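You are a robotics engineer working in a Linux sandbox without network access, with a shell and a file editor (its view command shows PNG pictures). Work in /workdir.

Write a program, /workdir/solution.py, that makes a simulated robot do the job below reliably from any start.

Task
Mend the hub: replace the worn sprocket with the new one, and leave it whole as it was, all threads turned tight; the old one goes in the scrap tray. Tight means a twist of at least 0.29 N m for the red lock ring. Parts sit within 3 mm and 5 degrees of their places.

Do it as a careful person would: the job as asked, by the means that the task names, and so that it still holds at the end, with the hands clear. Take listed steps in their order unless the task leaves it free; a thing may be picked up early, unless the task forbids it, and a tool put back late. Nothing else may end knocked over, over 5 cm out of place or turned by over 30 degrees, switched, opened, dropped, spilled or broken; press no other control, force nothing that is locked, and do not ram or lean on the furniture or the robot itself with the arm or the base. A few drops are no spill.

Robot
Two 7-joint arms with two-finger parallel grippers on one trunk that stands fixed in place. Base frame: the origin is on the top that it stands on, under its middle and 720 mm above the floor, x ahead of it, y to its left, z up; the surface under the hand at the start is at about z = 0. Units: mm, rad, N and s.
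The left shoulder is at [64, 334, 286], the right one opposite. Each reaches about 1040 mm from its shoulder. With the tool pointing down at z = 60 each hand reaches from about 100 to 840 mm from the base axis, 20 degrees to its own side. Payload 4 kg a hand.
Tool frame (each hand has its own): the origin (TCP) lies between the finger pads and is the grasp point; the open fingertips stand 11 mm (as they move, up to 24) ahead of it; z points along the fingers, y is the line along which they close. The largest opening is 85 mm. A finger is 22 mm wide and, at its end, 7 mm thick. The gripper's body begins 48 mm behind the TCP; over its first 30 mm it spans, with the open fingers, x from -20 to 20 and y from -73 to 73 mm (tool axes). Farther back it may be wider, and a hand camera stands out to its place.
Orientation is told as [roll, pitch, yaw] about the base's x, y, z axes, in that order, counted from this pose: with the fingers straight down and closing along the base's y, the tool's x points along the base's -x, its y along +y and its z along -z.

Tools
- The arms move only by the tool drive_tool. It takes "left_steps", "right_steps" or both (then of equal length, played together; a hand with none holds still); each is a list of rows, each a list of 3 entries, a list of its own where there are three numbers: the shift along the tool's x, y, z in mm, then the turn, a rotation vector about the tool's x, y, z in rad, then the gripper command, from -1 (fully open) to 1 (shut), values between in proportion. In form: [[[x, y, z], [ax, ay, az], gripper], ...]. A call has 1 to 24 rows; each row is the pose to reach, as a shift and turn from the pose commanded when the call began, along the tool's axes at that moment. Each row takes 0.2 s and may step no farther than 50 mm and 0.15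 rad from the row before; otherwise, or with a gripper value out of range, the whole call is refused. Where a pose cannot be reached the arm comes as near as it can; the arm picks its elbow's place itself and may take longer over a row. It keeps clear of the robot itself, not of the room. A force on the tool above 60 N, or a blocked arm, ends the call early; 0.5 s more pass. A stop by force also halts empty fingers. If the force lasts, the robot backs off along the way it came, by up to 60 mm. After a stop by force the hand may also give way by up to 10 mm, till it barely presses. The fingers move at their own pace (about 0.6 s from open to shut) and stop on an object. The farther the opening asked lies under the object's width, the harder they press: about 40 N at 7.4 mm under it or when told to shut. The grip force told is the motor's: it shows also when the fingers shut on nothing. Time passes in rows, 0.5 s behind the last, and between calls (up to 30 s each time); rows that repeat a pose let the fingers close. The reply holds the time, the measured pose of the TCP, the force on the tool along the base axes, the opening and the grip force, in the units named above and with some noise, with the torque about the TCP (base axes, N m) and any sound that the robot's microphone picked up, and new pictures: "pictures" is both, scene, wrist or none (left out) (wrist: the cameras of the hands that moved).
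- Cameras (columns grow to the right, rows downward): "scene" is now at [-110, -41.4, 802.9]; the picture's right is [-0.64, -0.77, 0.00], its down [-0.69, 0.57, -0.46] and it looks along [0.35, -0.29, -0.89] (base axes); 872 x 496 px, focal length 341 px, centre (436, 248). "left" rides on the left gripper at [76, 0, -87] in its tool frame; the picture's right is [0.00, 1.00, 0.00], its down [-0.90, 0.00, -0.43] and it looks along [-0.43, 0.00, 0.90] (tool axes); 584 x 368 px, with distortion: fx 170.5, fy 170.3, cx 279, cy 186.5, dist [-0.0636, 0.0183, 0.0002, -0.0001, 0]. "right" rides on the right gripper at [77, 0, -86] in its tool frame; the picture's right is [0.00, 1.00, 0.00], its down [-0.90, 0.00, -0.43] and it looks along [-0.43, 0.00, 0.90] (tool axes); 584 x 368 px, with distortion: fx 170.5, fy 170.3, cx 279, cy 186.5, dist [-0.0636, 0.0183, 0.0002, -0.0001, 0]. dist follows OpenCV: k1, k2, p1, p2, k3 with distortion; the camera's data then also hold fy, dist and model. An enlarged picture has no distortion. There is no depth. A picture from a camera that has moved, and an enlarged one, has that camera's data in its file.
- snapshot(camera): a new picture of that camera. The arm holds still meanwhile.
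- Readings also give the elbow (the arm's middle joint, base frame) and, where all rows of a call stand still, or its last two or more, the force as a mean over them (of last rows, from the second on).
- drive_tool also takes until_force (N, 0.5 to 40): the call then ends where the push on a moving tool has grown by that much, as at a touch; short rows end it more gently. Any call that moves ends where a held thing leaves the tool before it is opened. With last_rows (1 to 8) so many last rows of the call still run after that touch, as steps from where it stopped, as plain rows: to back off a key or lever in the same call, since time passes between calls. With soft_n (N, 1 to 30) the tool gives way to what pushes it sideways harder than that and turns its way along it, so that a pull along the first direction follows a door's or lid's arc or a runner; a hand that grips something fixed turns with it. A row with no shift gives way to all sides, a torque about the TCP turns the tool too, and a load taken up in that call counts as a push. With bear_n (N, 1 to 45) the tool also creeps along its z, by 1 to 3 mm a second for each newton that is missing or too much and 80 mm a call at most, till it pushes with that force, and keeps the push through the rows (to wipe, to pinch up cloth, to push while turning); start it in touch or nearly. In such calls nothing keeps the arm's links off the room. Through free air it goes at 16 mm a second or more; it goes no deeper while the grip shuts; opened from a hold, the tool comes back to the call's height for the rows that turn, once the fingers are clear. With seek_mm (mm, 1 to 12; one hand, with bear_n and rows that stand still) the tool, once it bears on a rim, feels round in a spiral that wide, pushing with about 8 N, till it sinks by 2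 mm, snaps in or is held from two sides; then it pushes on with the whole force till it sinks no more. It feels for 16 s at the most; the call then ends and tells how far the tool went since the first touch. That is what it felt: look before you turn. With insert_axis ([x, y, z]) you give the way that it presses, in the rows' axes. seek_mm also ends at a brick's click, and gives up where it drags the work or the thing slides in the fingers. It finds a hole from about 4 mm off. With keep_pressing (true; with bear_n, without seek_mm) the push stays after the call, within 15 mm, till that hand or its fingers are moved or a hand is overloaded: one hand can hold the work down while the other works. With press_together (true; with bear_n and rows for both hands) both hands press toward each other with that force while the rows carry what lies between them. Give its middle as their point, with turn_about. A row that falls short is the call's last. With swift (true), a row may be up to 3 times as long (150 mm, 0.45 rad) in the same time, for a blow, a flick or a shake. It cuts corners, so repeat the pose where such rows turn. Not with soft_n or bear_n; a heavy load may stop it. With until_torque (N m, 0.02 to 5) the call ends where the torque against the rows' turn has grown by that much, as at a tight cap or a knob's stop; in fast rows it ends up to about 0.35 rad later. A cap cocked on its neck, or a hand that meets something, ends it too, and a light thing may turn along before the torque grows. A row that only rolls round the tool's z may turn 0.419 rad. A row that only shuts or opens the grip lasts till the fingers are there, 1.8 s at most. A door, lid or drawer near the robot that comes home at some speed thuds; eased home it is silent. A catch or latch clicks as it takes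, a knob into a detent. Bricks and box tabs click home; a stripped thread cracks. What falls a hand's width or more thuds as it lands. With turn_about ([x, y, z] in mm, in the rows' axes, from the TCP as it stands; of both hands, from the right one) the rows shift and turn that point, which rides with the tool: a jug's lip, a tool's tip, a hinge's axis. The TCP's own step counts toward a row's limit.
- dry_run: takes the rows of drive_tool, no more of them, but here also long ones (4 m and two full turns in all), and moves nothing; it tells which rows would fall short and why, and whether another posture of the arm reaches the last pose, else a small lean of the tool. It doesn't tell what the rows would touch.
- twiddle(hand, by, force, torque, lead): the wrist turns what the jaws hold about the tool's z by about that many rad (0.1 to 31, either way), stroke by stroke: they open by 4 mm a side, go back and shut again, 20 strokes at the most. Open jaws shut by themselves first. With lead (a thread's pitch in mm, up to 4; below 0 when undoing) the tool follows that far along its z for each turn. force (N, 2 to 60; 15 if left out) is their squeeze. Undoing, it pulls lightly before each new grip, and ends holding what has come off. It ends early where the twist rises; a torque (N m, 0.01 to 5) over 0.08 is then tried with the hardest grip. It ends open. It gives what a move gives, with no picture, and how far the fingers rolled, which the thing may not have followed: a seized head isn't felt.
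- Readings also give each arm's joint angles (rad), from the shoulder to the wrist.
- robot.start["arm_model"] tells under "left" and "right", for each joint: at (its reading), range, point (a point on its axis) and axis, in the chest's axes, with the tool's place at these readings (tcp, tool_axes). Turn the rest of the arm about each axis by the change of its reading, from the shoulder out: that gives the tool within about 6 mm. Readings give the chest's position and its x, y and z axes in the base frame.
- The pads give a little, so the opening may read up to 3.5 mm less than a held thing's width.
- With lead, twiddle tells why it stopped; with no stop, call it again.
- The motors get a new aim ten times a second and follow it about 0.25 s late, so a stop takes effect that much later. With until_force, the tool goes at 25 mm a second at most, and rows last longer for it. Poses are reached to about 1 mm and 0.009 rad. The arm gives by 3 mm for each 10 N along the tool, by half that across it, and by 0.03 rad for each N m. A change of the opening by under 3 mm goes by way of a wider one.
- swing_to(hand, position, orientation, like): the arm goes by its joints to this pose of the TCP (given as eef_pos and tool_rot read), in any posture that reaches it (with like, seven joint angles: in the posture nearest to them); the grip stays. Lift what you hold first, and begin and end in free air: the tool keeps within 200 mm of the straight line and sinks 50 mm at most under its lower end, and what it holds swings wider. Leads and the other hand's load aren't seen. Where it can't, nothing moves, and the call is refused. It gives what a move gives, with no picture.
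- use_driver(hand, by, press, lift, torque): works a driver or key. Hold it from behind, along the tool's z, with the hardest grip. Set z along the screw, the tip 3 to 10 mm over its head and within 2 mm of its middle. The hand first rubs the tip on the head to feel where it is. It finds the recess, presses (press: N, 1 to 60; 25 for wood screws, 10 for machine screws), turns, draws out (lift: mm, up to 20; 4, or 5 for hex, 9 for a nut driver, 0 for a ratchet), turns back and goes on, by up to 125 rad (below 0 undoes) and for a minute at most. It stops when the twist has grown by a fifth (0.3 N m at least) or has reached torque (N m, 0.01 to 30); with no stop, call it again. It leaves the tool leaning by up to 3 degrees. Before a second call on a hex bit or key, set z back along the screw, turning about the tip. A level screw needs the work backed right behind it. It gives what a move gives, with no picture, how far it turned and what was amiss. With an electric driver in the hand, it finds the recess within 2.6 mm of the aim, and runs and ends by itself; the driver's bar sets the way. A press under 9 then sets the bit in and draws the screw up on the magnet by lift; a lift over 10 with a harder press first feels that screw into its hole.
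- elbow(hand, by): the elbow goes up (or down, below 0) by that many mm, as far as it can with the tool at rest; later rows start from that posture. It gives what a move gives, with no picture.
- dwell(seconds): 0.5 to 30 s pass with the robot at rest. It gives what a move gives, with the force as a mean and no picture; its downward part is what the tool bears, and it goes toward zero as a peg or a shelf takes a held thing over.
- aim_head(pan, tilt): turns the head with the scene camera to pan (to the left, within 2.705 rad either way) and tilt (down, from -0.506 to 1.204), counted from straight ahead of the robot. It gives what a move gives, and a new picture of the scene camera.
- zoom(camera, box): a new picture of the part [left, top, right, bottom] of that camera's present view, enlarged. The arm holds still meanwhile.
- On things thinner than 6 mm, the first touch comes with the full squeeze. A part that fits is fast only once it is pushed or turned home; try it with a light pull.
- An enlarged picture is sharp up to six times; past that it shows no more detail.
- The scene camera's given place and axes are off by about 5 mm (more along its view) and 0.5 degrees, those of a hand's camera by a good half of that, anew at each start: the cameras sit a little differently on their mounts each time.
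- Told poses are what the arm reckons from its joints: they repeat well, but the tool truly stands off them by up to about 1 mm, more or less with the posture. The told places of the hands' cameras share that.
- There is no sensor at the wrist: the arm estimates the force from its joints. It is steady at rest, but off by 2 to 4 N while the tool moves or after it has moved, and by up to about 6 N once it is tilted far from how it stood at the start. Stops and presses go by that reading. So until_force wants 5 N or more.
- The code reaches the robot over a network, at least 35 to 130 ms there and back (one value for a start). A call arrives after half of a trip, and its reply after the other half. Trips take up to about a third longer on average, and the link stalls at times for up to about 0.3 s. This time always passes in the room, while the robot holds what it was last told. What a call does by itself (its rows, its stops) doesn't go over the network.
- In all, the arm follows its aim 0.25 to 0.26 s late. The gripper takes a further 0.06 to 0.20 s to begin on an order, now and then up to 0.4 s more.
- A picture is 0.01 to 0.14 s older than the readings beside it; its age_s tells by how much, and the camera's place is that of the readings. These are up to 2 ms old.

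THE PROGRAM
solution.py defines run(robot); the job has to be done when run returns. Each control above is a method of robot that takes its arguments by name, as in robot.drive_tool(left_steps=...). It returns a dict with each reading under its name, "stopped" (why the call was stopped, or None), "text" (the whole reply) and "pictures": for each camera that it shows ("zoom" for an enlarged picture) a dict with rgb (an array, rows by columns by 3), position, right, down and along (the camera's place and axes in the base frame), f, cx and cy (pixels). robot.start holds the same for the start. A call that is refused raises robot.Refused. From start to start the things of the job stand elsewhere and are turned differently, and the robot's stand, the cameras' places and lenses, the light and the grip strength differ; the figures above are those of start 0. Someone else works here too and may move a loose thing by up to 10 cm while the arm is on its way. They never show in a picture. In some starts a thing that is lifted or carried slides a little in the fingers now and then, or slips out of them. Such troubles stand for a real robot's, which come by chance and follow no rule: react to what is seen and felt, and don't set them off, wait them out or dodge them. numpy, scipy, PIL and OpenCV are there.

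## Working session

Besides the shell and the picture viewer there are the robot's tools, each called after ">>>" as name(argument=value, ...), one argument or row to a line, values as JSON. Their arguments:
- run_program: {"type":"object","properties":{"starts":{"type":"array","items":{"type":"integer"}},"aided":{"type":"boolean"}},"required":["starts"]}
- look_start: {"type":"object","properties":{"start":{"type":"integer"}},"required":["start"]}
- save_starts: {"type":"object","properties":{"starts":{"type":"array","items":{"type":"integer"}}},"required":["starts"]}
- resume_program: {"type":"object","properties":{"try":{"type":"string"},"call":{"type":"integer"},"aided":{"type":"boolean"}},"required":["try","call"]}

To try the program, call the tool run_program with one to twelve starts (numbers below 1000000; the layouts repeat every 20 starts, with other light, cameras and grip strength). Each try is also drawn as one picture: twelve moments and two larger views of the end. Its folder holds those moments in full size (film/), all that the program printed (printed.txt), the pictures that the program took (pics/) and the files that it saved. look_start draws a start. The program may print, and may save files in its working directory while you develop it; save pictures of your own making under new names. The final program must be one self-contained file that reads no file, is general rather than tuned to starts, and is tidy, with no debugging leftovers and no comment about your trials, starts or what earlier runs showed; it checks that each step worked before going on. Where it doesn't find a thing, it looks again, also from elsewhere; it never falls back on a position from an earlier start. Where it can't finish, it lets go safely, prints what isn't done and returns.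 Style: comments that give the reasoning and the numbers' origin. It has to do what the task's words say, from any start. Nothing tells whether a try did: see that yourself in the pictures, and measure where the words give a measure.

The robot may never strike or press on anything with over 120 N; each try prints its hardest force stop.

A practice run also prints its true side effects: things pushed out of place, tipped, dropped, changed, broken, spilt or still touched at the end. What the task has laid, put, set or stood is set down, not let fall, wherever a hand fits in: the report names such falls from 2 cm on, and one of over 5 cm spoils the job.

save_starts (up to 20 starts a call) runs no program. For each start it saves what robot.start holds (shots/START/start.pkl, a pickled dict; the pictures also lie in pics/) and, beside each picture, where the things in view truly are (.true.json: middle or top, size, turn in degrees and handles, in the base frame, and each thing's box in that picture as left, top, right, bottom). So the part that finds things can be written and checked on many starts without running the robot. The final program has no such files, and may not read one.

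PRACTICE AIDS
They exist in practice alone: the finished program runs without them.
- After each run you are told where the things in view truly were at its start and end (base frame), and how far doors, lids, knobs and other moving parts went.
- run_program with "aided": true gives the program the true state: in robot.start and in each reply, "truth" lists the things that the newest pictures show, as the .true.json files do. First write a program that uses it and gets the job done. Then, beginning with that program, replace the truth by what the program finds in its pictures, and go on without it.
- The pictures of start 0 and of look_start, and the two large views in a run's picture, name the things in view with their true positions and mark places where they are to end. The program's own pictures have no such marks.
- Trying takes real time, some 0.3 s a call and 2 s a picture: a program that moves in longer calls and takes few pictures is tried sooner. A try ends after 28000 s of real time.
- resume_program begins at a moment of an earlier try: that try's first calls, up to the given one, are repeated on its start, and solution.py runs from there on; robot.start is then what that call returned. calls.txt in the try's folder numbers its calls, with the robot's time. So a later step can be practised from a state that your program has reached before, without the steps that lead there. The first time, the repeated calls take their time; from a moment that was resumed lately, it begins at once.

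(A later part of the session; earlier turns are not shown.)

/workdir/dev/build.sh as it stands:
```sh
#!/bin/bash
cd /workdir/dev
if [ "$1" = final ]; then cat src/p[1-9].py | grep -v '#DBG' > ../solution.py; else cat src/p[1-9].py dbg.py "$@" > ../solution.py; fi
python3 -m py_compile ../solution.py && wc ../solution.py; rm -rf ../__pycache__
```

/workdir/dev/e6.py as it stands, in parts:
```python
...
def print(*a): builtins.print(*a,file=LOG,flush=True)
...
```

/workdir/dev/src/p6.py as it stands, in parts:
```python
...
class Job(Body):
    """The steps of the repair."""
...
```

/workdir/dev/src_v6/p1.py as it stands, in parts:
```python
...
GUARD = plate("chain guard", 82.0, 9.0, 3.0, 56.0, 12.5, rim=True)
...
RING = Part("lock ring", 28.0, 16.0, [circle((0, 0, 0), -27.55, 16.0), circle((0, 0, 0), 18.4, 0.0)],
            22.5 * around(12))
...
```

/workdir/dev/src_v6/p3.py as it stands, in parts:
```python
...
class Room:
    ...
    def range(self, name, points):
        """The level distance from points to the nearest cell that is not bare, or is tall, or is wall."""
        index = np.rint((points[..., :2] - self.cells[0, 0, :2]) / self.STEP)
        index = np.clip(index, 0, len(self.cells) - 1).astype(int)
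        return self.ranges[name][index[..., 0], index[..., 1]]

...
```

```bash
cd /workdir/runs; python3 - <<'E'
from PIL import Image
import glob
def zs(d): return sorted(glob.glob(d+'/pics/*_zoom.png'),key=lambda p:int(p.split('/')[-1].split('_')[0]))
names=[zs(f'036_start{n}')[-1] for n in range(400,412)]
S=Image.new('RGB',(438*3,276*4))
for i,n in enumerate(names): S.paste(Image.open(n).convert('RGB').resize((438,276)),((i%3)*438,(i//3)*276))
S.save('/tmp/s.png')
z=zs('036_start411')[7:]
print([p.split('/')[-1][:3] for p in z])
S=Image.new('RGB',(219*7,138*((len(z)+6)//7)))
from PIL import ImageDraw
for i,n in enumerate(z):
    im=Image.open(n).convert('RGB').resize((219,138)); ImageDraw.Draw(im).text((2,2),n.split('/')[-1][:3],fill='cyan'); S.paste(im,((i%7)*219,(i//7)*138))
S.save('/tmp/s2.png')
E
```

```text
['026', '071', '074', '081', '087', '089', '096', '099', '106', '110', '112', '119', '121', '122', '129', '139', '141', '148', '150', '155', '157', '162', '164', '172', '174', '175', '181', '187', '189', '196', '198', '199', '204', '207', '208', '213', '215', '216', '221', '224', '225', '231', '237', '239', '246', '248', '253', '255', '261', '263', '264', '271', '276', '323']
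```

View /tmp/s.png

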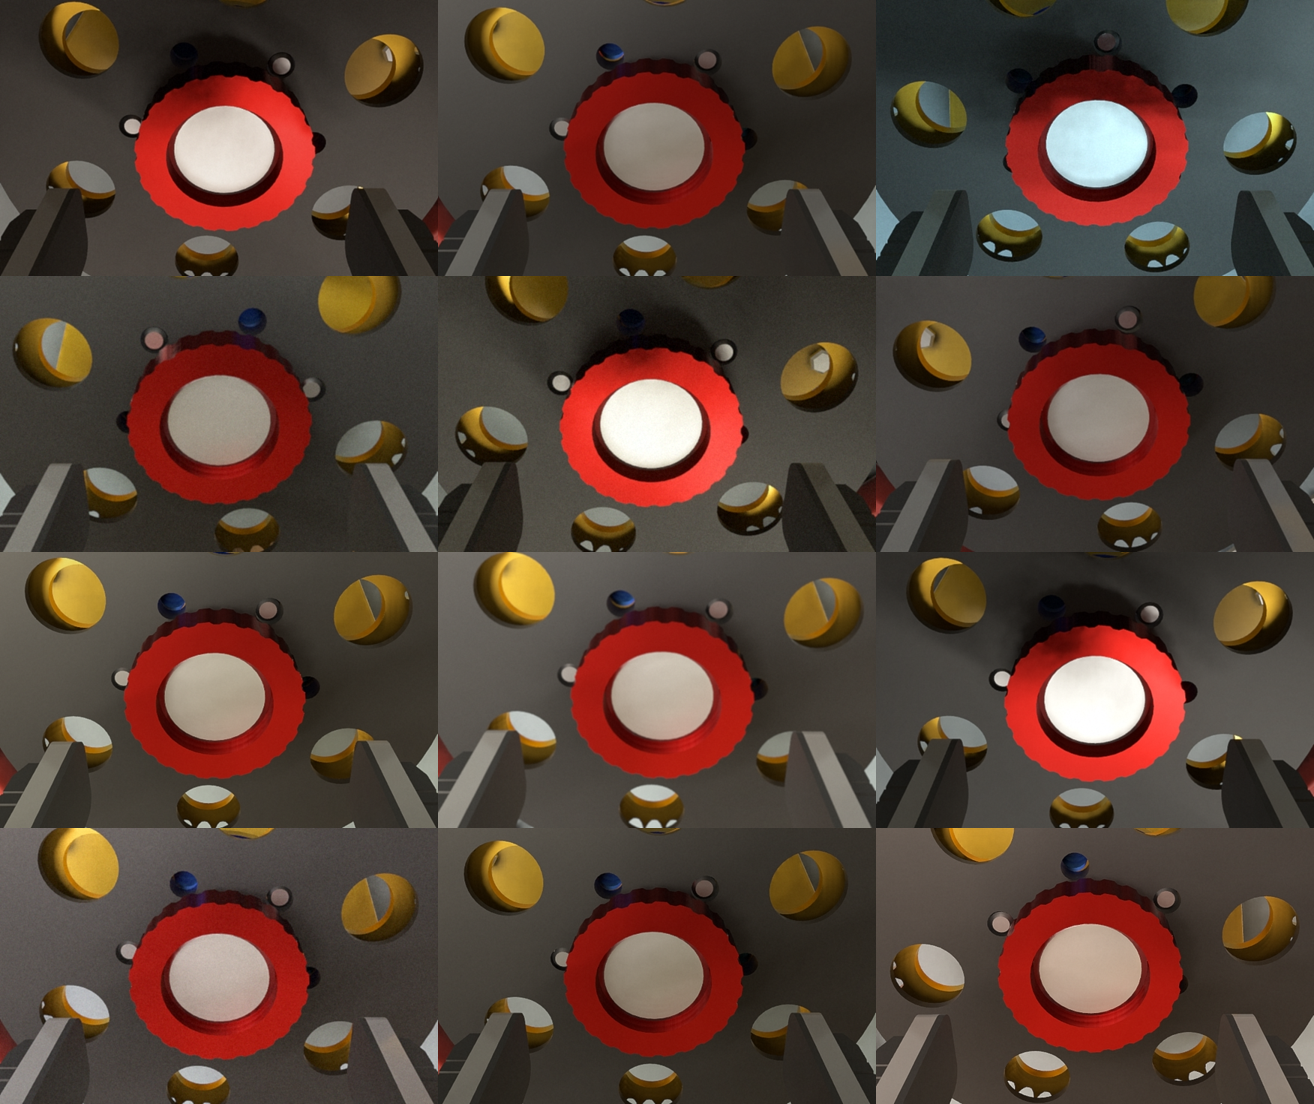

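View /tmp/s2.png

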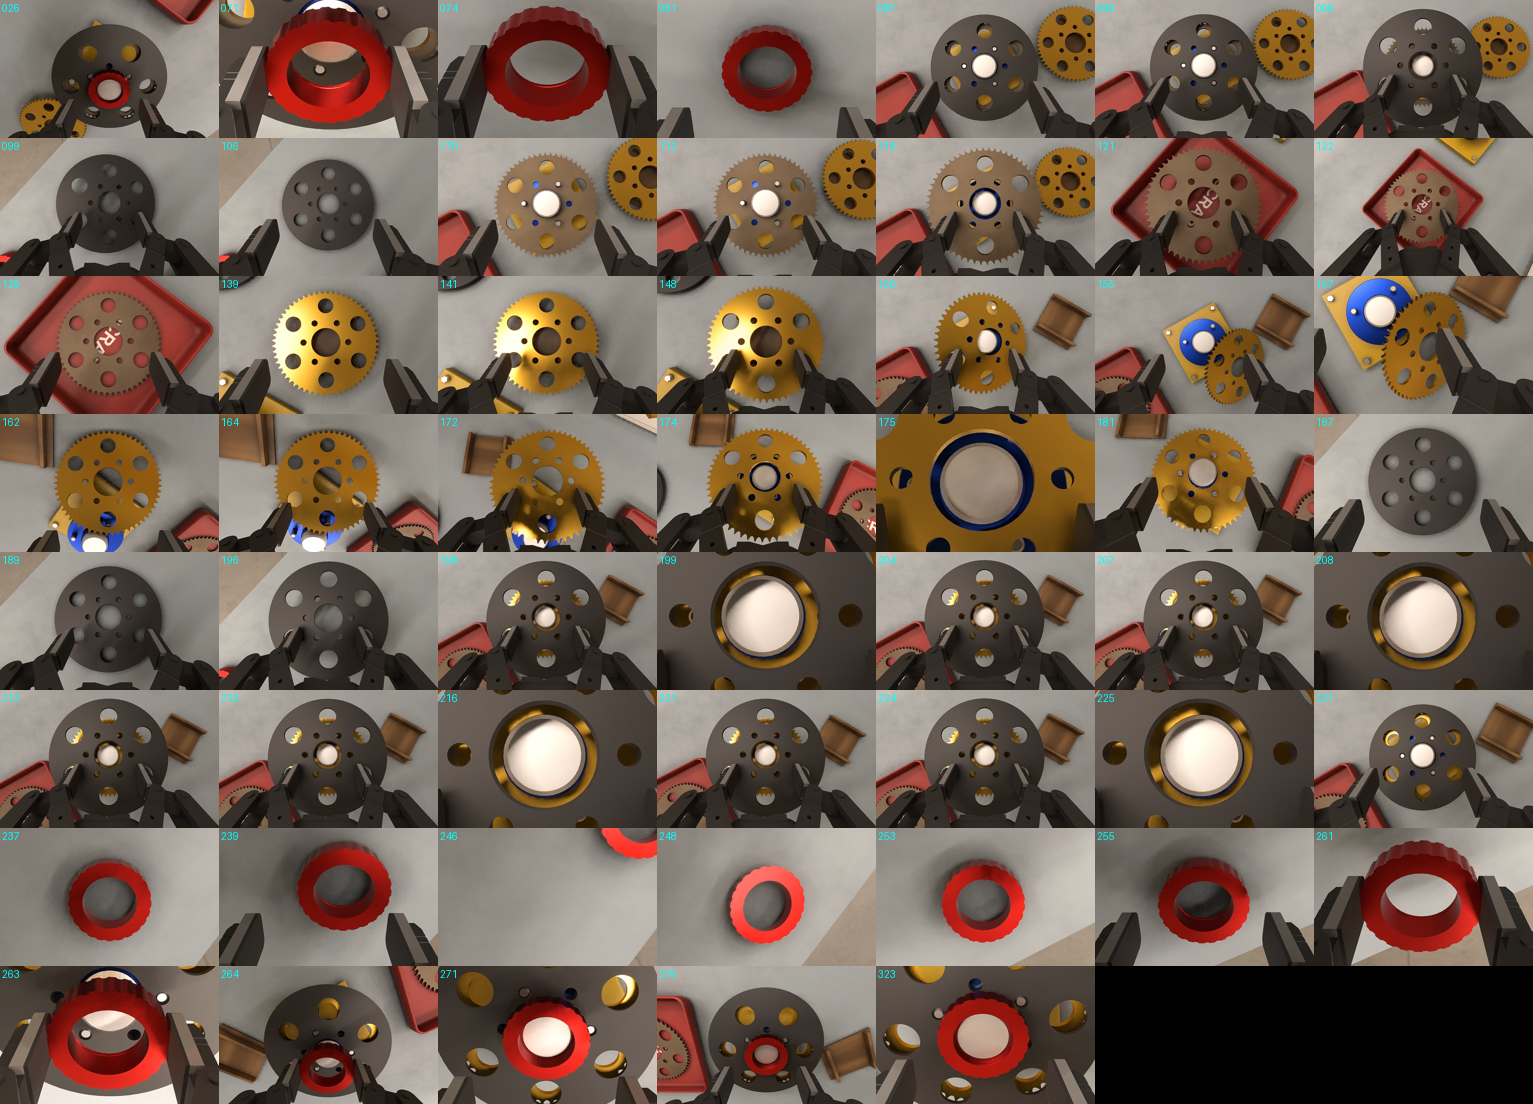

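>>> run_program(
  starts=[412,413,414,415,416,417,418,419,425,444,463,486],
)

```text
start 412: the program ran to its end; ended at 430 s after 252 calls; force stops 0; side effects: none; picture: runs/037_start412/film.png
truly, at the start (base frame, mm): new sprocket middle [162.0, 81.0, 21.0], turned -104.0 degrees; black chain guard middle [210.0, -150.0, 67.0], turned -90.0 degrees; red lock ring middle [210.0, -150.0, 79.0], turned -90.0 degrees; worn sprocket middle [210.0, -150.0, 60.0], turned -90.0 degrees; scrap tray top [240.0, -380.0, 4.0], turned -90.0 degrees; leaflet middle [532.0, -246.0, 133.0], turned -97.0 degrees; scrap tray middle [240.0, -380.0, 13.0], turned -90.0 degrees
truly, at the end (base frame, mm): new sprocket middle [210.0, -150.0, 60.0], turned -90.0 degrees; black chain guard middle [210.0, -150.0, 67.0], turned -90.0 degrees; red lock ring middle [210.0, -150.0, 79.0], turned -37.0 degrees; worn sprocket middle [239.0, -379.0, 6.0], turned -100.0 degrees; scrap tray top [240.0, -380.0, 4.0], turned -90.0 degrees
The hub is mended; its lock ring bore a twist of 0.73 N m.

start 413: the program ran to its end; ended at 485 s after 269 calls; force stops 0; side effects: none; picture: runs/037_start413/film.png
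truly, at the start (base frame, mm): new sprocket middle [778.0, 76.0, 21.0], turned -152.0 degrees; black chain guard middle [550.0, 140.0, 67.0], turned 180.0 degrees; red lock ring middle [550.0, 140.0, 79.0], turned 180.0 degrees; worn sprocket middle [550.0, 140.0, 60.0], turned 180.0 degrees; scrap tray top [320.0, 110.0, 4.0], turned 180.0 degrees; leaflet middle [650.0, -186.0, 133.0], turned 176.0 degrees; scrap tray middle [320.0, 110.0, 13.0], turned 180.0 degrees
truly, at the end (base frame, mm): new sprocket middle [550.0, 140.0, 60.0], turned -180.0 degrees; black chain guard middle [550.0, 140.0, 67.0], turned 180.0 degrees; red lock ring middle [550.0, 140.0, 79.0], turned -120.0 degrees; worn sprocket middle [324.0, 111.0, 6.0], turned 120.0 degrees; scrap tray top [320.0, 110.0, 4.0], turned 180.0 degrees
Trying again: stopped in row 9 (left hand): the held thing left the tool; the commanded pose is now the measured one.
Trying again: stopped in row 9 (left hand): the held thing left the tool; the commanded pose is now the measured one.
The hub is mended; its lock ring bore a twist of 0.79 N m.

start 414: the program ran to its end; ended at 408 s after 254 calls; force stops 0; side effects: none; picture: runs/037_start414/film.png
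truly, at the start (base frame, mm): new sprocket middle [325.0, 97.0, 21.0], turned -64.0 degrees; black chain guard middle [260.0, -100.0, 67.0], turned -90.0 degrees; red lock ring middle [260.0, -100.0, 79.0], turned -90.0 degrees; worn sprocket middle [260.0, -100.0, 60.0], turned -90.0 degrees; scrap tray top [290.0, -330.0, 4.0], turned -90.0 degrees; scrap tray middle [290.0, -330.0, 13.0], turned -90.0 degrees; leaflet middle [595.0, -155.0, 133.0], turned -102.0 degrees; sprocket rest middle [325.0, 97.0, 10.0], turned -64.0 degrees
truly, at the end (base frame, mm): new sprocket middle [260.0, -100.0, 60.0], turned -90.0 degrees; black chain guard middle [260.0, -100.0, 67.0], turned -90.0 degrees; red lock ring middle [260.0, -100.0, 79.0], turned -38.0 degrees; worn sprocket middle [289.0, -327.0, 6.0], turned -80.0 degrees; scrap tray top [290.0, -330.0, 4.0], turned -90.0 degrees
Trying again: the chain guard has been moved.
The hub is mended; its lock ring bore a twist of 0.70 N m.

start 415: the program ran to its end; ended at 438 s after 254 calls; force stops 0; side effects: none; picture: runs/037_start415/film.png
truly, at the start (base frame, mm): new sprocket middle [332.0, 159.0, 21.0], turned -77.0 degrees; black chain guard middle [260.0, -100.0, 67.0], turned -90.0 degrees; red lock ring middle [260.0, -100.0, 79.0], turned -90.0 degrees; worn sprocket middle [260.0, -100.0, 60.0], turned -90.0 degrees; scrap tray top [290.0, -330.0, 4.0], turned -90.0 degrees; leaflet middle [599.0, -163.0, 133.0], turned -85.0 degrees; scrap tray middle [290.0, -330.0, 13.0], turned -90.0 degrees; sprocket rest middle [332.0, 159.0, 10.0], turned -77.0 degrees
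truly, at the end (base frame, mm): new sprocket middle [260.0, -100.0, 60.0], turned -90.0 degrees; black chain guard middle [260.0, -100.0, 67.0], turned -90.0 degrees; red lock ring middle [260.0, -100.0, 79.0], turned -45.0 degrees; worn sprocket middle [292.0, -327.0, 6.0], turned -100.0 degrees; scrap tray top [290.0, -330.0, 4.0], turned -90.0 degrees
Trying again: the lock ring is not in sight.
The hub is mended; its lock ring bore a twist of 0.89 N m.

start 416: the program ran to its end; ended at 587 s after 337 calls; force stops 0; side effects: none; picture: runs/037_start416/film.png
truly, at the start (base frame, mm): new sprocket middle [802.0, -28.0, 21.0], turned 164.0 degrees; black chain guard middle [600.0, 90.0, 67.0], turned 180.0 degrees; red lock ring middle [600.0, 90.0, 79.0], turned 180.0 degrees; worn sprocket middle [600.0, 90.0, 60.0], turned 180.0 degrees; scrap tray top [370.0, 60.0, 4.0], turned 180.0 degrees; scrap tray middle [370.0, 60.0, 13.0], turned 180.0 degrees; leaflet middle [704.0, -285.0, 133.0], turned 173.0 degrees
truly, at the end (base frame, mm): new sprocket middle [600.0, 90.0, 60.0], turned 180.0 degrees; black chain guard middle [600.0, 90.0, 67.0], turned 180.0 degrees; red lock ring middle [600.0, 90.0, 79.0], turned -131.0 degrees; worn sprocket middle [368.0, 58.0, 6.0], turned 140.0 degrees; scrap tray top [370.0, 60.0, 4.0], turned 180.0 degrees
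Trying again: stopped in row 9 (left hand): the held thing left the tool; the commanded pose is now the measured one.
Trying again: stopped in row 9 (left hand): the held thing left the tool; the commanded pose is now the measured one.
Trying again: stopped in row 9 (right hand): the held thing left the tool; the commanded pose is now the measured one.
Trying again: stopped in row 9 (right hand): the held thing left the tool; the commanded pose is now the measured one.
Trying again: the lock ring has been moved.
The hub is mended; its lock ring bore a twist of 0.69 N m.

start 417: the program ran to its end; ended at 361 s after 229 calls; force stops 0; side effects: none; picture: runs/037_start417/film.png
truly, at the start (base frame, mm): new sprocket middle [744.0, 194.0, 21.0], turned -148.0 degrees; black chain guard middle [600.0, 140.0, 67.0], turned -180.0 degrees; red lock ring middle [600.0, 140.0, 79.0], turned -180.0 degrees; worn sprocket middle [600.0, 140.0, 60.0], turned -180.0 degrees; scrap tray top [370.0, 110.0, 4.0], turned -180.0 degrees; scrap tray middle [370.0, 110.0, 13.0], turned -180.0 degrees; leaflet middle [711.0, -111.0, 133.0], turned -176.0 degrees
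truly, at the end (base frame, mm): new sprocket middle [600.0, 140.0, 60.0], turned -120.0 degrees; black chain guard middle [600.0, 140.0, 67.0], turned 180.0 degrees; red lock ring middle [600.0, 140.0, 79.0], turned -121.0 degrees; worn sprocket middle [368.0, 111.0, 6.0], turned 140.0 degrees; scrap tray top [370.0, 110.0, 4.0], turned 180.0 degrees
The hub is mended; its lock ring bore a twist of 0.68 N m.

start 418: the program ran to its end; ended at 407 s after 246 calls; force stops 0; side effects: none; picture: runs/037_start418/film.png
truly, at the start (base frame, mm): new sprocket middle [147.0, 125.0, 21.0], turned -103.0 degrees; black chain guard middle [210.0, -50.0, 67.0], turned -90.0 degrees; red lock ring middle [210.0, -50.0, 79.0], turned -90.0 degrees; worn sprocket middle [210.0, -50.0, 60.0], turned -90.0 degrees; scrap tray top [240.0, -280.0, 4.0], turned -90.0 degrees; leaflet middle [546.0, -120.0, 133.0], turned -104.0 degrees
truly, at the end (base frame, mm): new sprocket middle [210.0, -50.0, 60.0], turned -30.0 degrees; black chain guard middle [210.0, -50.0, 67.0], turned -90.0 degrees; red lock ring middle [210.0, -50.0, 79.0], turned -37.0 degrees; worn sprocket middle [238.0, -278.0, 6.0], turned 0.0 degrees; scrap tray top [240.0, -280.0, 4.0], turned -90.0 degrees
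The hub is mended; its lock ring bore a twist of 0.67 N m.

start 419: the program ran to its end; ended at 411 s after 242 calls; force stops 0; side effects: none; picture: runs/037_start419/film.png
truly, at the start (base frame, mm): new sprocket middle [340.0, 144.0, 21.0], turned -56.0 degrees; black chain guard middle [260.0, -100.0, 67.0], turned -90.0 degrees; red lock ring middle [260.0, -100.0, 79.0], turned -90.0 degrees; worn sprocket middle [260.0, -100.0, 60.0], turned -90.0 degrees; scrap tray top [290.0, -330.0, 4.0], turned -90.0 degrees; leaflet middle [601.0, -212.0, 133.0], turned -94.0 degrees; sprocket rest middle [340.0, 144.0, 10.0], turned -56.0 degrees; scrap tray middle [290.0, -330.0, 13.0], turned -90.0 degrees
truly, at the end (base frame, mm): new sprocket middle [260.0, -100.0, 60.0], turned -90.0 degrees; black chain guard middle [260.0, -100.0, 67.0], turned -90.0 degrees; red lock ring middle [260.0, -100.0, 79.0], turned -39.0 degrees; worn sprocket middle [288.0, -328.0, 6.0], turned -80.0 degrees; scrap tray top [290.0, -330.0, 4.0], turned -90.0 degrees
The hub is mended; its lock ring bore a twist of 0.72 N m.

start 425: the program ran to its end; ended at 940 s after 452 calls; force stops 0; side effects: none; picture: runs/037_start425/film.png
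truly, at the start (base frame, mm): new sprocket middle [374.0, 547.0, 21.0], turned -156.0 degrees; black chain guard middle [290.0, 346.0, 67.0], turned -135.0 degrees; red lock ring middle [290.0, 346.0, 79.0], turned -135.0 degrees; worn sprocket middle [290.0, 346.0, 60.0], turned -135.0 degrees; scrap tray top [148.0, 163.0, 4.0], turned -135.0 degrees; sprocket rest middle [374.0, 547.0, 10.0], turned -156.0 degrees; leaflet middle [539.0, 255.0, 133.0], turned -134.0 degrees; scrap tray middle [148.0, 163.0, 13.0], turned -135.0 degrees
truly, at the end (base frame, mm): new sprocket middle [290.0, 347.0, 60.0], turned 165.0 degrees; black chain guard middle [290.0, 347.0, 67.0], turned -135.0 degrees; red lock ring middle [286.0, -22.0, 8.0], turned -5.0 degrees; worn sprocket middle [146.0, 161.0, 6.0], turned -100.0 degrees; scrap tray top [148.0, 163.0, 4.0], turned -135.0 degrees
Trying again: the lock ring cannot be brought to the hub in this grip.
Trying again: the lock ring cannot be brought to the hub in this grip.
Trying again: the lock ring cannot be brought to the hub in this grip.
Trying again: the lock ring cannot be brought to the hub in this grip.
Trying again: the lock ring cannot be brought to the hub in this grip.
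Trying again: the lock ring cannot be brought to the hub in this grip.
Trying again: the lock ring cannot be brought to the hub in this grip.
Trying again: the lock ring cannot be brought to the hub in this grip.
Trying again: the lock ring cannot be brought to the hub in this grip.
Trying again: the lock ring cannot be brought to the hub in this grip.
Trying again: the lock ring cannot be brought to the hub in this grip.
Stopped: the lock ring cannot be brought to the hub in this grip. Not done: screw the lock ring on tight.

start 444: the program ran to its end; ended at 464 s after 249 calls; force stops 0; side effects: none; picture: runs/037_start444/film.png
truly, at the start (base frame, mm): new sprocket middle [347.0, 142.0, 21.0], turned -93.0 degrees; black chain guard middle [260.0, 0.0, 67.0], turned -90.0 degrees; red lock ring middle [260.0, 0.0, 79.0], turned -90.0 degrees; worn sprocket middle [260.0, 0.0, 60.0], turned -90.0 degrees; scrap tray top [290.0, -230.0, 4.0], turned -90.0 degrees; leaflet middle [552.0, 122.0, 133.0], turned -93.0 degrees; sprocket rest middle [347.0, 142.0, 10.0], turned -93.0 degrees; scrap tray middle [290.0, -230.0, 13.0], turned -90.0 degrees
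truly, at the end (base frame, mm): new sprocket middle [260.0, 0.0, 60.0], turned -90.0 degrees; black chain guard middle [260.0, 0.0, 67.0], turned -91.0 degrees; red lock ring middle [260.0, 0.0, 79.0], turned -41.0 degrees; worn sprocket middle [288.0, -228.0, 6.0], turned -140.0 degrees; scrap tray top [290.0, -230.0, 4.0], turned -90.0 degrees
The hub is mended; its lock ring bore a twist of 0.77 N m.

start 463: the program ran to its end; ended at 407 s after 241 calls; force stops 0; side effects: none; picture: runs/037_start463/film.png
truly, at the start (base frame, mm): new sprocket middle [341.0, 149.0, 21.0], turned -63.0 degrees; black chain guard middle [210.0, 50.0, 67.0], turned -90.0 degrees; red lock ring middle [210.0, 50.0, 79.0], turned -90.0 degrees; worn sprocket middle [210.0, 50.0, 60.0], turned -90.0 degrees; scrap tray top [240.0, -180.0, 4.0], turned -90.0 degrees; leaflet middle [616.0, -10.0, 133.0], turned -77.0 degrees; sprocket rest middle [341.0, 149.0, 10.0], turned -63.0 degrees; scrap tray middle [240.0, -180.0, 13.0], turned -90.0 degrees
truly, at the end (base frame, mm): new sprocket middle [210.0, 50.0, 60.0], turned -90.0 degrees; black chain guard middle [210.0, 50.0, 67.0], turned -90.0 degrees; red lock ring middle [210.0, 50.0, 79.0], turned -69.0 degrees; worn sprocket middle [242.0, -179.0, 6.0], turned -21.0 degrees; scrap tray top [240.0, -180.0, 4.0], turned -90.0 degrees
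The hub is mended; its lock ring bore a twist of 0.65 N m.

start 486: the program ran to its end; ended at 368 s after 231 calls; force stops 0; side effects: none; picture: runs/037_start486/film.png
truly, at the start (base frame, mm): new sprocket middle [842.0, 30.0, 21.0], turned 164.0 degrees; black chain guard middle [600.0, 140.0, 67.0], turned 180.0 degrees; red lock ring middle [600.0, 140.0, 79.0], turned 180.0 degrees; worn sprocket middle [600.0, 140.0, 60.0], turned 180.0 degrees; scrap tray top [370.0, 110.0, 4.0], turned 180.0 degrees; leaflet middle [680.0, -265.0, 133.0], turned -169.0 degrees; scrap tray middle [370.0, 110.0, 13.0], turned 180.0 degrees
truly, at the end (base frame, mm): new sprocket middle [600.0, 139.0, 60.0], turned -180.0 degrees; black chain guard middle [600.0, 139.0, 67.0], turned 180.0 degrees; red lock ring middle [600.0, 140.0, 79.0], turned -121.0 degrees; worn sprocket middle [367.0, 106.0, 6.0], turned 160.0 degrees; scrap tray top [370.0, 110.0, 4.0], turned 180.0 degrees
The hub is mended; its lock ring bore a twist of 0.74 N m.
```

View /workdir/runs/037_start425/film.png

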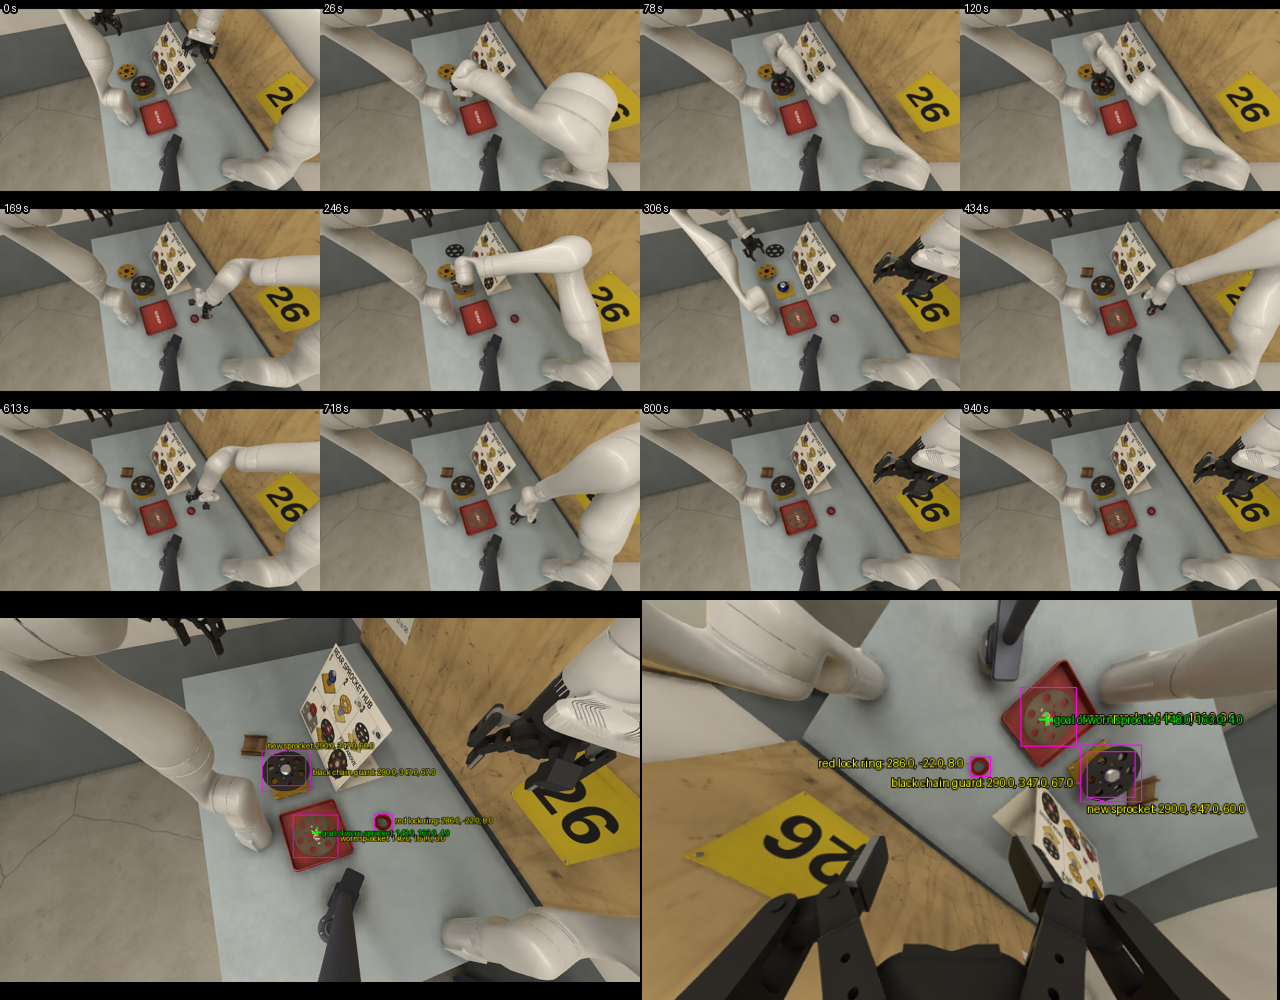

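```bash
cd /workdir/runs/037_start425; awk '{printf "%s:%s:%s ", $1,$2,substr($4,1,5)}' calls.txt | fold -w 220 | head -40; cd ../../dev; ./build.sh; cat t14.py
```

```text
1:4.6:drive 2:4.7:snaps 3:5.2:zoom 4:5.4:snaps 5:5.8:zoom 6:6.0:snaps 7:6.5:zoom 8:10.9:swing 9:14.9:swing 10:18.8:swing 11:20.9:drive 12:21.0:zoom 13:21.2:zoom 14:23.6:drive 15:23.7:zoom 16:26.3:drive 17:26.4:zoom 18:32
.8:drive 19:36.9:swing 20:40.9:swing 21:44.7:swing 22:56.2:swing 23:58.2:drive 24:59.5:drive 25:61.1:drive 26:61.2:zoom 27:62.3:drive 28:63.8:drive 29:65.5:drive 30:70.5:drive 31:72.5:drive 32:77.5:drive 33:78.3:drive 34
:80.2:drive 35:85.1:drive 36:87.1:drive 37:92.0:drive 38:92.8:drive 39:94.5:drive 40:99.3:drive 41:101.0:drive 42:105.8:drive 43:106.7:drive 44:108.5:drive 45:113.4:drive 46:115.0:drive 47:119.9:drive 48:120.7:drive 49:1
22.6:drive 50:127.6:drive 51:128.8:drive 52:133.8:drive 53:134.6:drive 54:136.1:drive 55:140.9:drive 56:142.3:drive 57:143.9:dry_r 58:145.3:drive 59:145.4:zoom 60:151.1:drive 61:155.7:drive 62:155.8:zoom 63:156.7:drive 6
4:160.1:drive 65:161.9:drive 66:163.1:drive 67:164.1:drive 68:164.2:zoom 69:168.9:drive 70:173.9:swing 71:174.7:drive 72:178.3:swing 73:179.1:drive 74:179.2:zoom 75:179.4:zoom 76:181.9:drive 77:182.0:zoom 78:183.9:drive 
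79:184.0:zoom 80:188.3:swing 81:192.3:swing 82:193.1:drive 83:194.1:drive 84:194.2:zoom 85:195.3:drive 86:195.4:zoom 87:196.6:drive 88:197.8:drive 89:199.5:drive 90:201.2:dry_r 91:203.5:drive 92:203.6:zoom 93:209.5:drive
 94:209.6:zoom 95:210.8:drive 96:214.6:drive 97:215.8:drive 98:217.2:drive 99:218.2:drive 100:218.3:zoom 101:219.8:drive 102:233.4:swing 103:234.2:drive 104:244.2:swing 105:245.8:drive 106:247.2:drive 107:247.3:zoom 108:
248.4:drive 109:248.5:zoom 110:249.6:drive 111:250.8:drive 112:252.7:drive 113:252.9:dry_r 114:255.3:drive 115:255.4:zoom 116:259.6:drive 117:259.7:zoom 118:260.2:zoom 119:261.4:drive 120:264.6:drive 121:266.0:drive 122:
267.2:drive 123:268.2:drive 124:268.3:zoom 125:273.8:drive 126:289.7:swing 127:290.5:drive 128:305.6:swing 129:306.4:drive 130:307.4:drive 131:307.5:zoom 132:309.0:drive 133:309.1:zoom 134:310.2:drive 135:311.4:drive 136
:313.1:drive 137:313.2:dry_r 138:314.8:drive 139:314.9:zoom 140:318.7:drive 141:318.8:zoom 142:319.3:zoom 143:320.1:drive 144:323.6:drive 145:324.8:drive 146:326.1:drive 147:327.1:drive 148:327.2:zoom 149:329.2:drive 150
:333.2:swing 151:334.8:drive 152:335.8:drive 153:335.9:zoom 154:337.5:drive 155:337.6:zoom 156:338.7:drive 157:339.9:drive 158:341.3:drive 159:341.5:dry_r 160:343.9:drive 161:343.9:zoom 162:349.9:drive 163:349.9:zoom 164
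:350.6:zoom 165:351.4:drive 166:354.5:drive 167:355.9:drive 168:357.3:drive 169:358.3:drive 170:358.4:zoom 171:367.7:drive 172:382.7:swing 173:383.5:drive 174:391.2:swing 175:392.0:drive 176:393.2:drive 177:393.3:zoom 17
8:394.7:drive 179:394.8:zoom 180:395.9:drive 181:397.3:drive 182:398.7:drive 183:400.4:dry_r 184:402.8:drive 185:402.9:zoom 186:405.8:drive 187:405.9:zoom 188:406.9:drive 189:410.3:drive 190:411.9:drive 191:413.1:drive 1
92:414.1:drive 193:415.3:drive 194:418.8:drive 195:419.6:drive 196:419.7:zoom 197:429.5:swing 198:430.3:drive 199:431.5:drive 200:431.6:zoom 201:433.1:drive 202:433.1:zoom 203:434.2:drive 204:435.6:drive 205:437.5:drive 
206:439.2:dry_r 207:441.6:drive 208:441.7:zoom 209:444.6:drive 210:444.7:zoom 211:445.7:drive 212:449.2:drive 213:450.4:drive 214:451.8:drive 215:452.8:drive 216:454.0:drive 217:457.5:drive 218:458.3:drive 219:458.4:zoom
 220:467.8:swing 221:468.6:drive 222:469.8:drive 223:469.9:zoom 224:471.6:drive 225:471.6:zoom 226:472.7:drive 227:474.1:drive 228:476.0:drive 229:477.6:dry_r 230:480.0:drive 231:480.1:zoom 232:483.0:drive 233:483.1:zoom
 234:484.7:drive 235:488.5:drive 236:489.7:drive 237:490.9:drive 238:492.0:drive 239:493.2:drive 240:497.5:drive 241:503.2:swing 242:504.0:drive 243:504.1:snaps 244:504.4:zoom 245:516.1:swing 246:516.9:drive 247:518.1:dr
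ive 248:518.2:zoom 249:519.9:drive 250:520.0:zoom 251:521.0:drive 252:522.4:drive 253:523.8:drive 254:525.5:dry_r 255:527.9:drive 256:528.0:zoom 257:531.0:drive 258:531.1:zoom 259:532.0:drive 260:535.4:drive 261:537.0:dr
ive 262:538.4:drive 263:539.4:drive 264:540.6:drive 265:544.2:drive 266:545.0:drive 267:545.1:zoom 268:563.7:swing 269:564.5:drive 270:565.7:drive 271:565.8:zoom 272:567.2:drive 273:567.4:zoom 274:568.6:drive 275:570.0:d
rive 276:571.4:drive 277:573.1:dry_r 278:575.5:drive 279:575.6:zoom 280:578.6:drive 281:578.7:zoom 282:579.6:drive 283:583.0:drive 284:584.6:drive 285:586.0:drive 286:587.0:drive 287:588.2:drive 288:591.8:drive 289:592.6
:drive 290:592.7:zoom 291:613.1:swing 292:613.9:drive 293:615.3:drive 294:615.4:zoom 295:617.0:drive 296:617.1:zoom 297:618.4:drive 298:619.7:drive 299:621.6:drive 300:623.4:dry_r 301:625.8:drive 302:625.9:zoom 303:628.8
:drive 304:628.9:zoom 305:629.8:drive 306:633.4:drive 307:634.8:drive 308:636.0:drive 309:637.0:drive 310:638.2:drive 311:641.7:drive 312:645.5:swing 313:646.3:drive 314:646.4:snaps 315:646.8:zoom 316:658.9:swing 317:659
.7:drive 318:661.1:drive 319:661.2:zoom 320:662.9:drive 321:663.0:zoom 322:664.0:drive 323:665.4:drive 324:667.1:drive 325:668.9:dry_r 326:671.3:drive 327:671.4:zoom 328:674.3:drive 329:674.5:zoom 330:675.4:drive 331:679
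.2:drive 332:680.4:drive 333:681.6:drive 334:682.6:drive 335:683.8:drive 336:687.3:drive 337:688.1:drive 338:688.2:zoom 339:712.2:swing 340:713.0:drive 341:714.3:drive 342:714.4:zoom 343:715.9:drive 344:716.0:zoom 345:71
7.0:drive 346:718.4:drive 347:720.3:drive 348:722.0:dry_r 349:724.2:drive 350:724.3:zoom 351:729.8:drive 352:732.2:drive 353:732.4:zoom 354:733.3:drive 355:736.7:drive 356:738.3:drive 357:739.7:drive 358:740.7:drive 359:
741.9:drive 360:745.5:drive 361:746.3:drive 362:746.4:zoom 363:757.9:swing 364:758.7:drive 365:759.9:drive 366:760.0:zoom 367:761.5:drive 368:761.6:zoom 369:762.6:drive 370:764.2:drive 371:765.6:drive 372:767.3:dry_r 373
:769.5:drive 374:769.6:zoom 375:772.5:drive 376:772.6:zoom 377:773.6:drive 378:777.3:drive 379:778.5:drive 380:779.7:drive 381:780.7:drive 382:782.1:drive 383:785.6:drive 384:798.7:swing 385:799.5:drive 386:799.6:snaps 3
87:799.9:zoom 388:815.3:swing 389:817.2:drive 390:818.6:drive 391:818.7:zoom 392:820.1:drive 393:820.2:zoom 394:821.3:drive 395:822.7:drive 396:824.4:drive 397:826.2:dry_r 398:828.4:drive 399:828.5:zoom 400:831.4:drive 4
01:831.6:zoom 402:832.5:drive 403:835.9:drive 404:837.5:drive 405:839.0:drive 406:840.0:drive 407:841.4:drive 408:844.9:drive 409:845.7:drive 410:845.8:zoom 411:863.2:swing 412:864.0:drive 413:865.2:drive 414:865.6:zoom 
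415:867.2:drive 416:867.3:zoom 417:868.4:drive 418:869.8:drive 419:871.6:drive 420:873.4:dry_r 421:875.6:drive 422:877.2:drive 423:882.0:drive 424:882.8:drive 425:882.9:zoom 426:883.0:snaps 427:883.8:zoom 428:895.2:swing
 429:896.0:drive 430:897.2:drive 431:897.3:zoom 432:898.8:drive 433:898.9:zoom 434:899.9:drive 435:901.4:drive 436:903.2:drive 437:905.1:dry_r 438:907.5:drive 439:907.6:zoom 440:910.6:drive 441:910.7:zoom 442:911.6:drive
 443:915.0:drive 444:916.6:drive 445:917.8:drive 446:918.8:drive 447:920.2:drive 448:923.7:drive 449:925.0:drive 450:928.4:swing 451:939.3:swing 452:940.1:drive  1425 10087 76793 ../solution.py
from t9 import *
def sim(P,part,place,hc,state):
    t0=time.time()
    plan=P.plan_take(part,place,hc)
    if not plan: return 'FAIL '+part.name,None
    hand,grip,sw,fl,goal=plan
    q0=backward(hand,hover(P.at[part]@grip)[None],sw,fl)[0]
    r=P.route(hand,state.get(hand,P.joints[hand]),q0,[])[0]
    g,gc=P.goals(part,place); w,wc=P.carries(part,P.at[part],g); c=P.rate(hand,w@grip,sw,fl); k=np.argmin(c+gc+wc)
    q=backward(hand,w[k]@grip,sw,fl); state.clear(); state[hand]=q[-2]
    o='%s %s %.1f%s r%s j%.2f c%d,%d'%(part.name[:2],hand[0].upper(),sw,'+-'[fl<0],'%d%d%d'%(r[0],r[1],r[2]//100),joint_room(q),*P.gaps(hand,q))+(' @%d(%d,%d)k%.1f'%(apart(g[k],P.hub),*g[k][:2,3],P.risk(part,g[k][:3,3])) if place=='bench' else '')
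    if time.time()-t0>2: o+=' T%d'%(time.time()-t0)
    P.at[part]=g[k]; return o,hand
for i in map(int,sys.argv[1:]) if sys.argv[1:] else range(20,40):
    P=setup(20+i%20)
    if i>=100:
        st=pickle.load(open(f'../shots/{i}/start.pkl','rb'))
        for h in HANDS:
            out=(np.array(st[h+'_eef_pos'])-SHOULDER[h])*[1,1,0]; j=st[h+'_joint angles']
            P.joints[h]=backward(h,pose(SHOULDER[h]*[1,1,0]+260*out/np.linalg.norm(out)+480*UP,DOWN)[None],j[2]*0.7,1)[0]
    t=S(20+i%20)['state']
    hc={h:0 for h in HANDS}; st={}
    o=P.options(np.array([rolled(P.at[RING]@g,np.linspace(0,-STROKE,9)) for g in grips(RING)]),hc)
    out=['%s %.2f'%(o[0][1][0],o[0][0]) if o else 'NOSTROKE']; hc={h:0.7*(h!=o[0][1]) for h in HANDS}
    P.turner=o[0][1]; P.kept=P.plan_take(GUARD,'bench',hc)[-1]
    for part,place in((RING,'bench'),(GUARD,'bench'),(WORN,'tray'),(NEW,'hub'),(GUARD,'hub'),(RING,'hub')):
        t,hand=sim(P,part,place,hc,st); out.append(t); hc={h:0.3*(h!=hand) for h in HANDS}
    print(i,P.hub[:2,3].round(),' | '.join(out),flush=True)
```

```bash
cd /workdir/dev; cat > keep.py <<'E'

import pickle
def dump(self, tag):
    d = {k: v for k, v in self.__dict__.items() if k in ('hub', 'joints', 'failed', 'bumps', 'turner', 'kept', 'hand', 'held', 'mounts')}
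    d['at'] = {p.name: a for p, a in self.at.items()}; d['room'] = self.room.__dict__; d['state'] = {k: v for k, v in self.state.items() if k != 'pictures'}
    self.dumps = getattr(self, 'dumps', 0) + 1
    pickle.dump(d, open('state_%02d_%s.pkl' % (self.dumps, tag), 'wb'))
_take, _choose_way = Job.take, Job.choose_way
def take(self, part, place):
    dump(self, 'take_%s_%s' % (part.name.split()[-2 + (part in (RING, GUARD))], place)); return _take(self, part, place)
def choose_way(self, place):
    try: return _choose_way(self, place)
    except Trouble:
        dump(self, 'noway_' + place); raise
Job.take, Job.choose_way = take, choose_way
LIMIT = 620
E
./build.sh keep.py; cat t9.py | head -40
```

```text
 1441 10196 77629 ../solution.py
from t2 import *
import sys
def setup(i):
    s=S(i); st=s['state']; v=View(s['survey']['pictures']['scene'])
    H=search(v,GUARD,[level((450,0),71)],650,2.5)[0]; N=search(v,NEW,[level((450,0),23)],650,2.5)[0]
    r=v.reds(); Y=search(v,TRAY,[level((450,0),25)],650,4)[0]; Y,q=fit(v,TRAY,Y,SLIDE,8)
    P=Planner(); P.hub=H; P.at={GUARD:H,WORN:raised(H,-9),RING:raised(H,16),NEW:N,TRAY:Y}; P.joints={h:np.array(st[h+'_joint angles']) for h in HANDS}
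    known=np.vstack([arm_balls(h,P.joints[h]) for h in HANDS]+[MAST_BALLS,*COLUMN_BALLS.values(),[*H[:2,3],40,100],[*N[:2,3],15,80],[*Y[:2,3],12,130]])
    P.room=Room(v,H,known); return P
def sim(P,part,place,hc):
    t0=time.time()
    try: hand,grip,sw,fl=P.plan_take(part,place,hc)
    except Trouble as e: return 'FAIL '+part.name,None
    g,gc=P.goals(part,place); w,wc=P.carries(part,P.at[part],g); r=P.rate(hand,w@grip,sw,fl); k=np.argmin(r+gc+wc)
    q=backward(hand,w[k]@grip,sw,fl); d=lambda T:round(math.degrees(math.atan2(T[1,2],T[0,2])))
    o='%s %s%s %.1f%s j%.2f c%d'%(part.name[:2],hand[0].upper(),'' if part is RING else '%d>%d'%(d(P.at[part]@grip),d(g[k]@grip)),sw,'+-'[fl<0],joint_room(q),P.clearance(hand,q))+(' @%d'%apart(g[k],P.hub) if place=='bench' else '')
    if time.time()-t0>2: o+=' T%d'%(time.time()-t0)
    P.at[part]=g[k]; return o,hand
if __name__=='__main__':
  assert np.allclose(grips(GUARD)[0][:3,2],[.7071,0,-.7071],atol=1e-3) and grips(GUARD)[0][2,0]>0
  for i in range(20,40):
    P=setup(i); hc={h:0 for h in HANDS}
    o=P.options(np.array([rolled(P.at[RING]@g,np.linspace(0,-STROKE,9)) for g in grips(RING)]),hc)
    out=['stroke %s %.2f'%(o[0][1][0],o[0][0]) if o else 'NOSTROKE']
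    for part,place in((RING,'bench'),(GUARD,'bench'),(WORN,'tray'),(NEW,'hub'),(GUARD,'hub'),(RING,'hub')):
        t,hand=sim(P,part,place,hc); out.append(t); hc={h:0.3*(h!=hand) for h in HANDS}
    print(i,' | '.join(out),flush=True)
```

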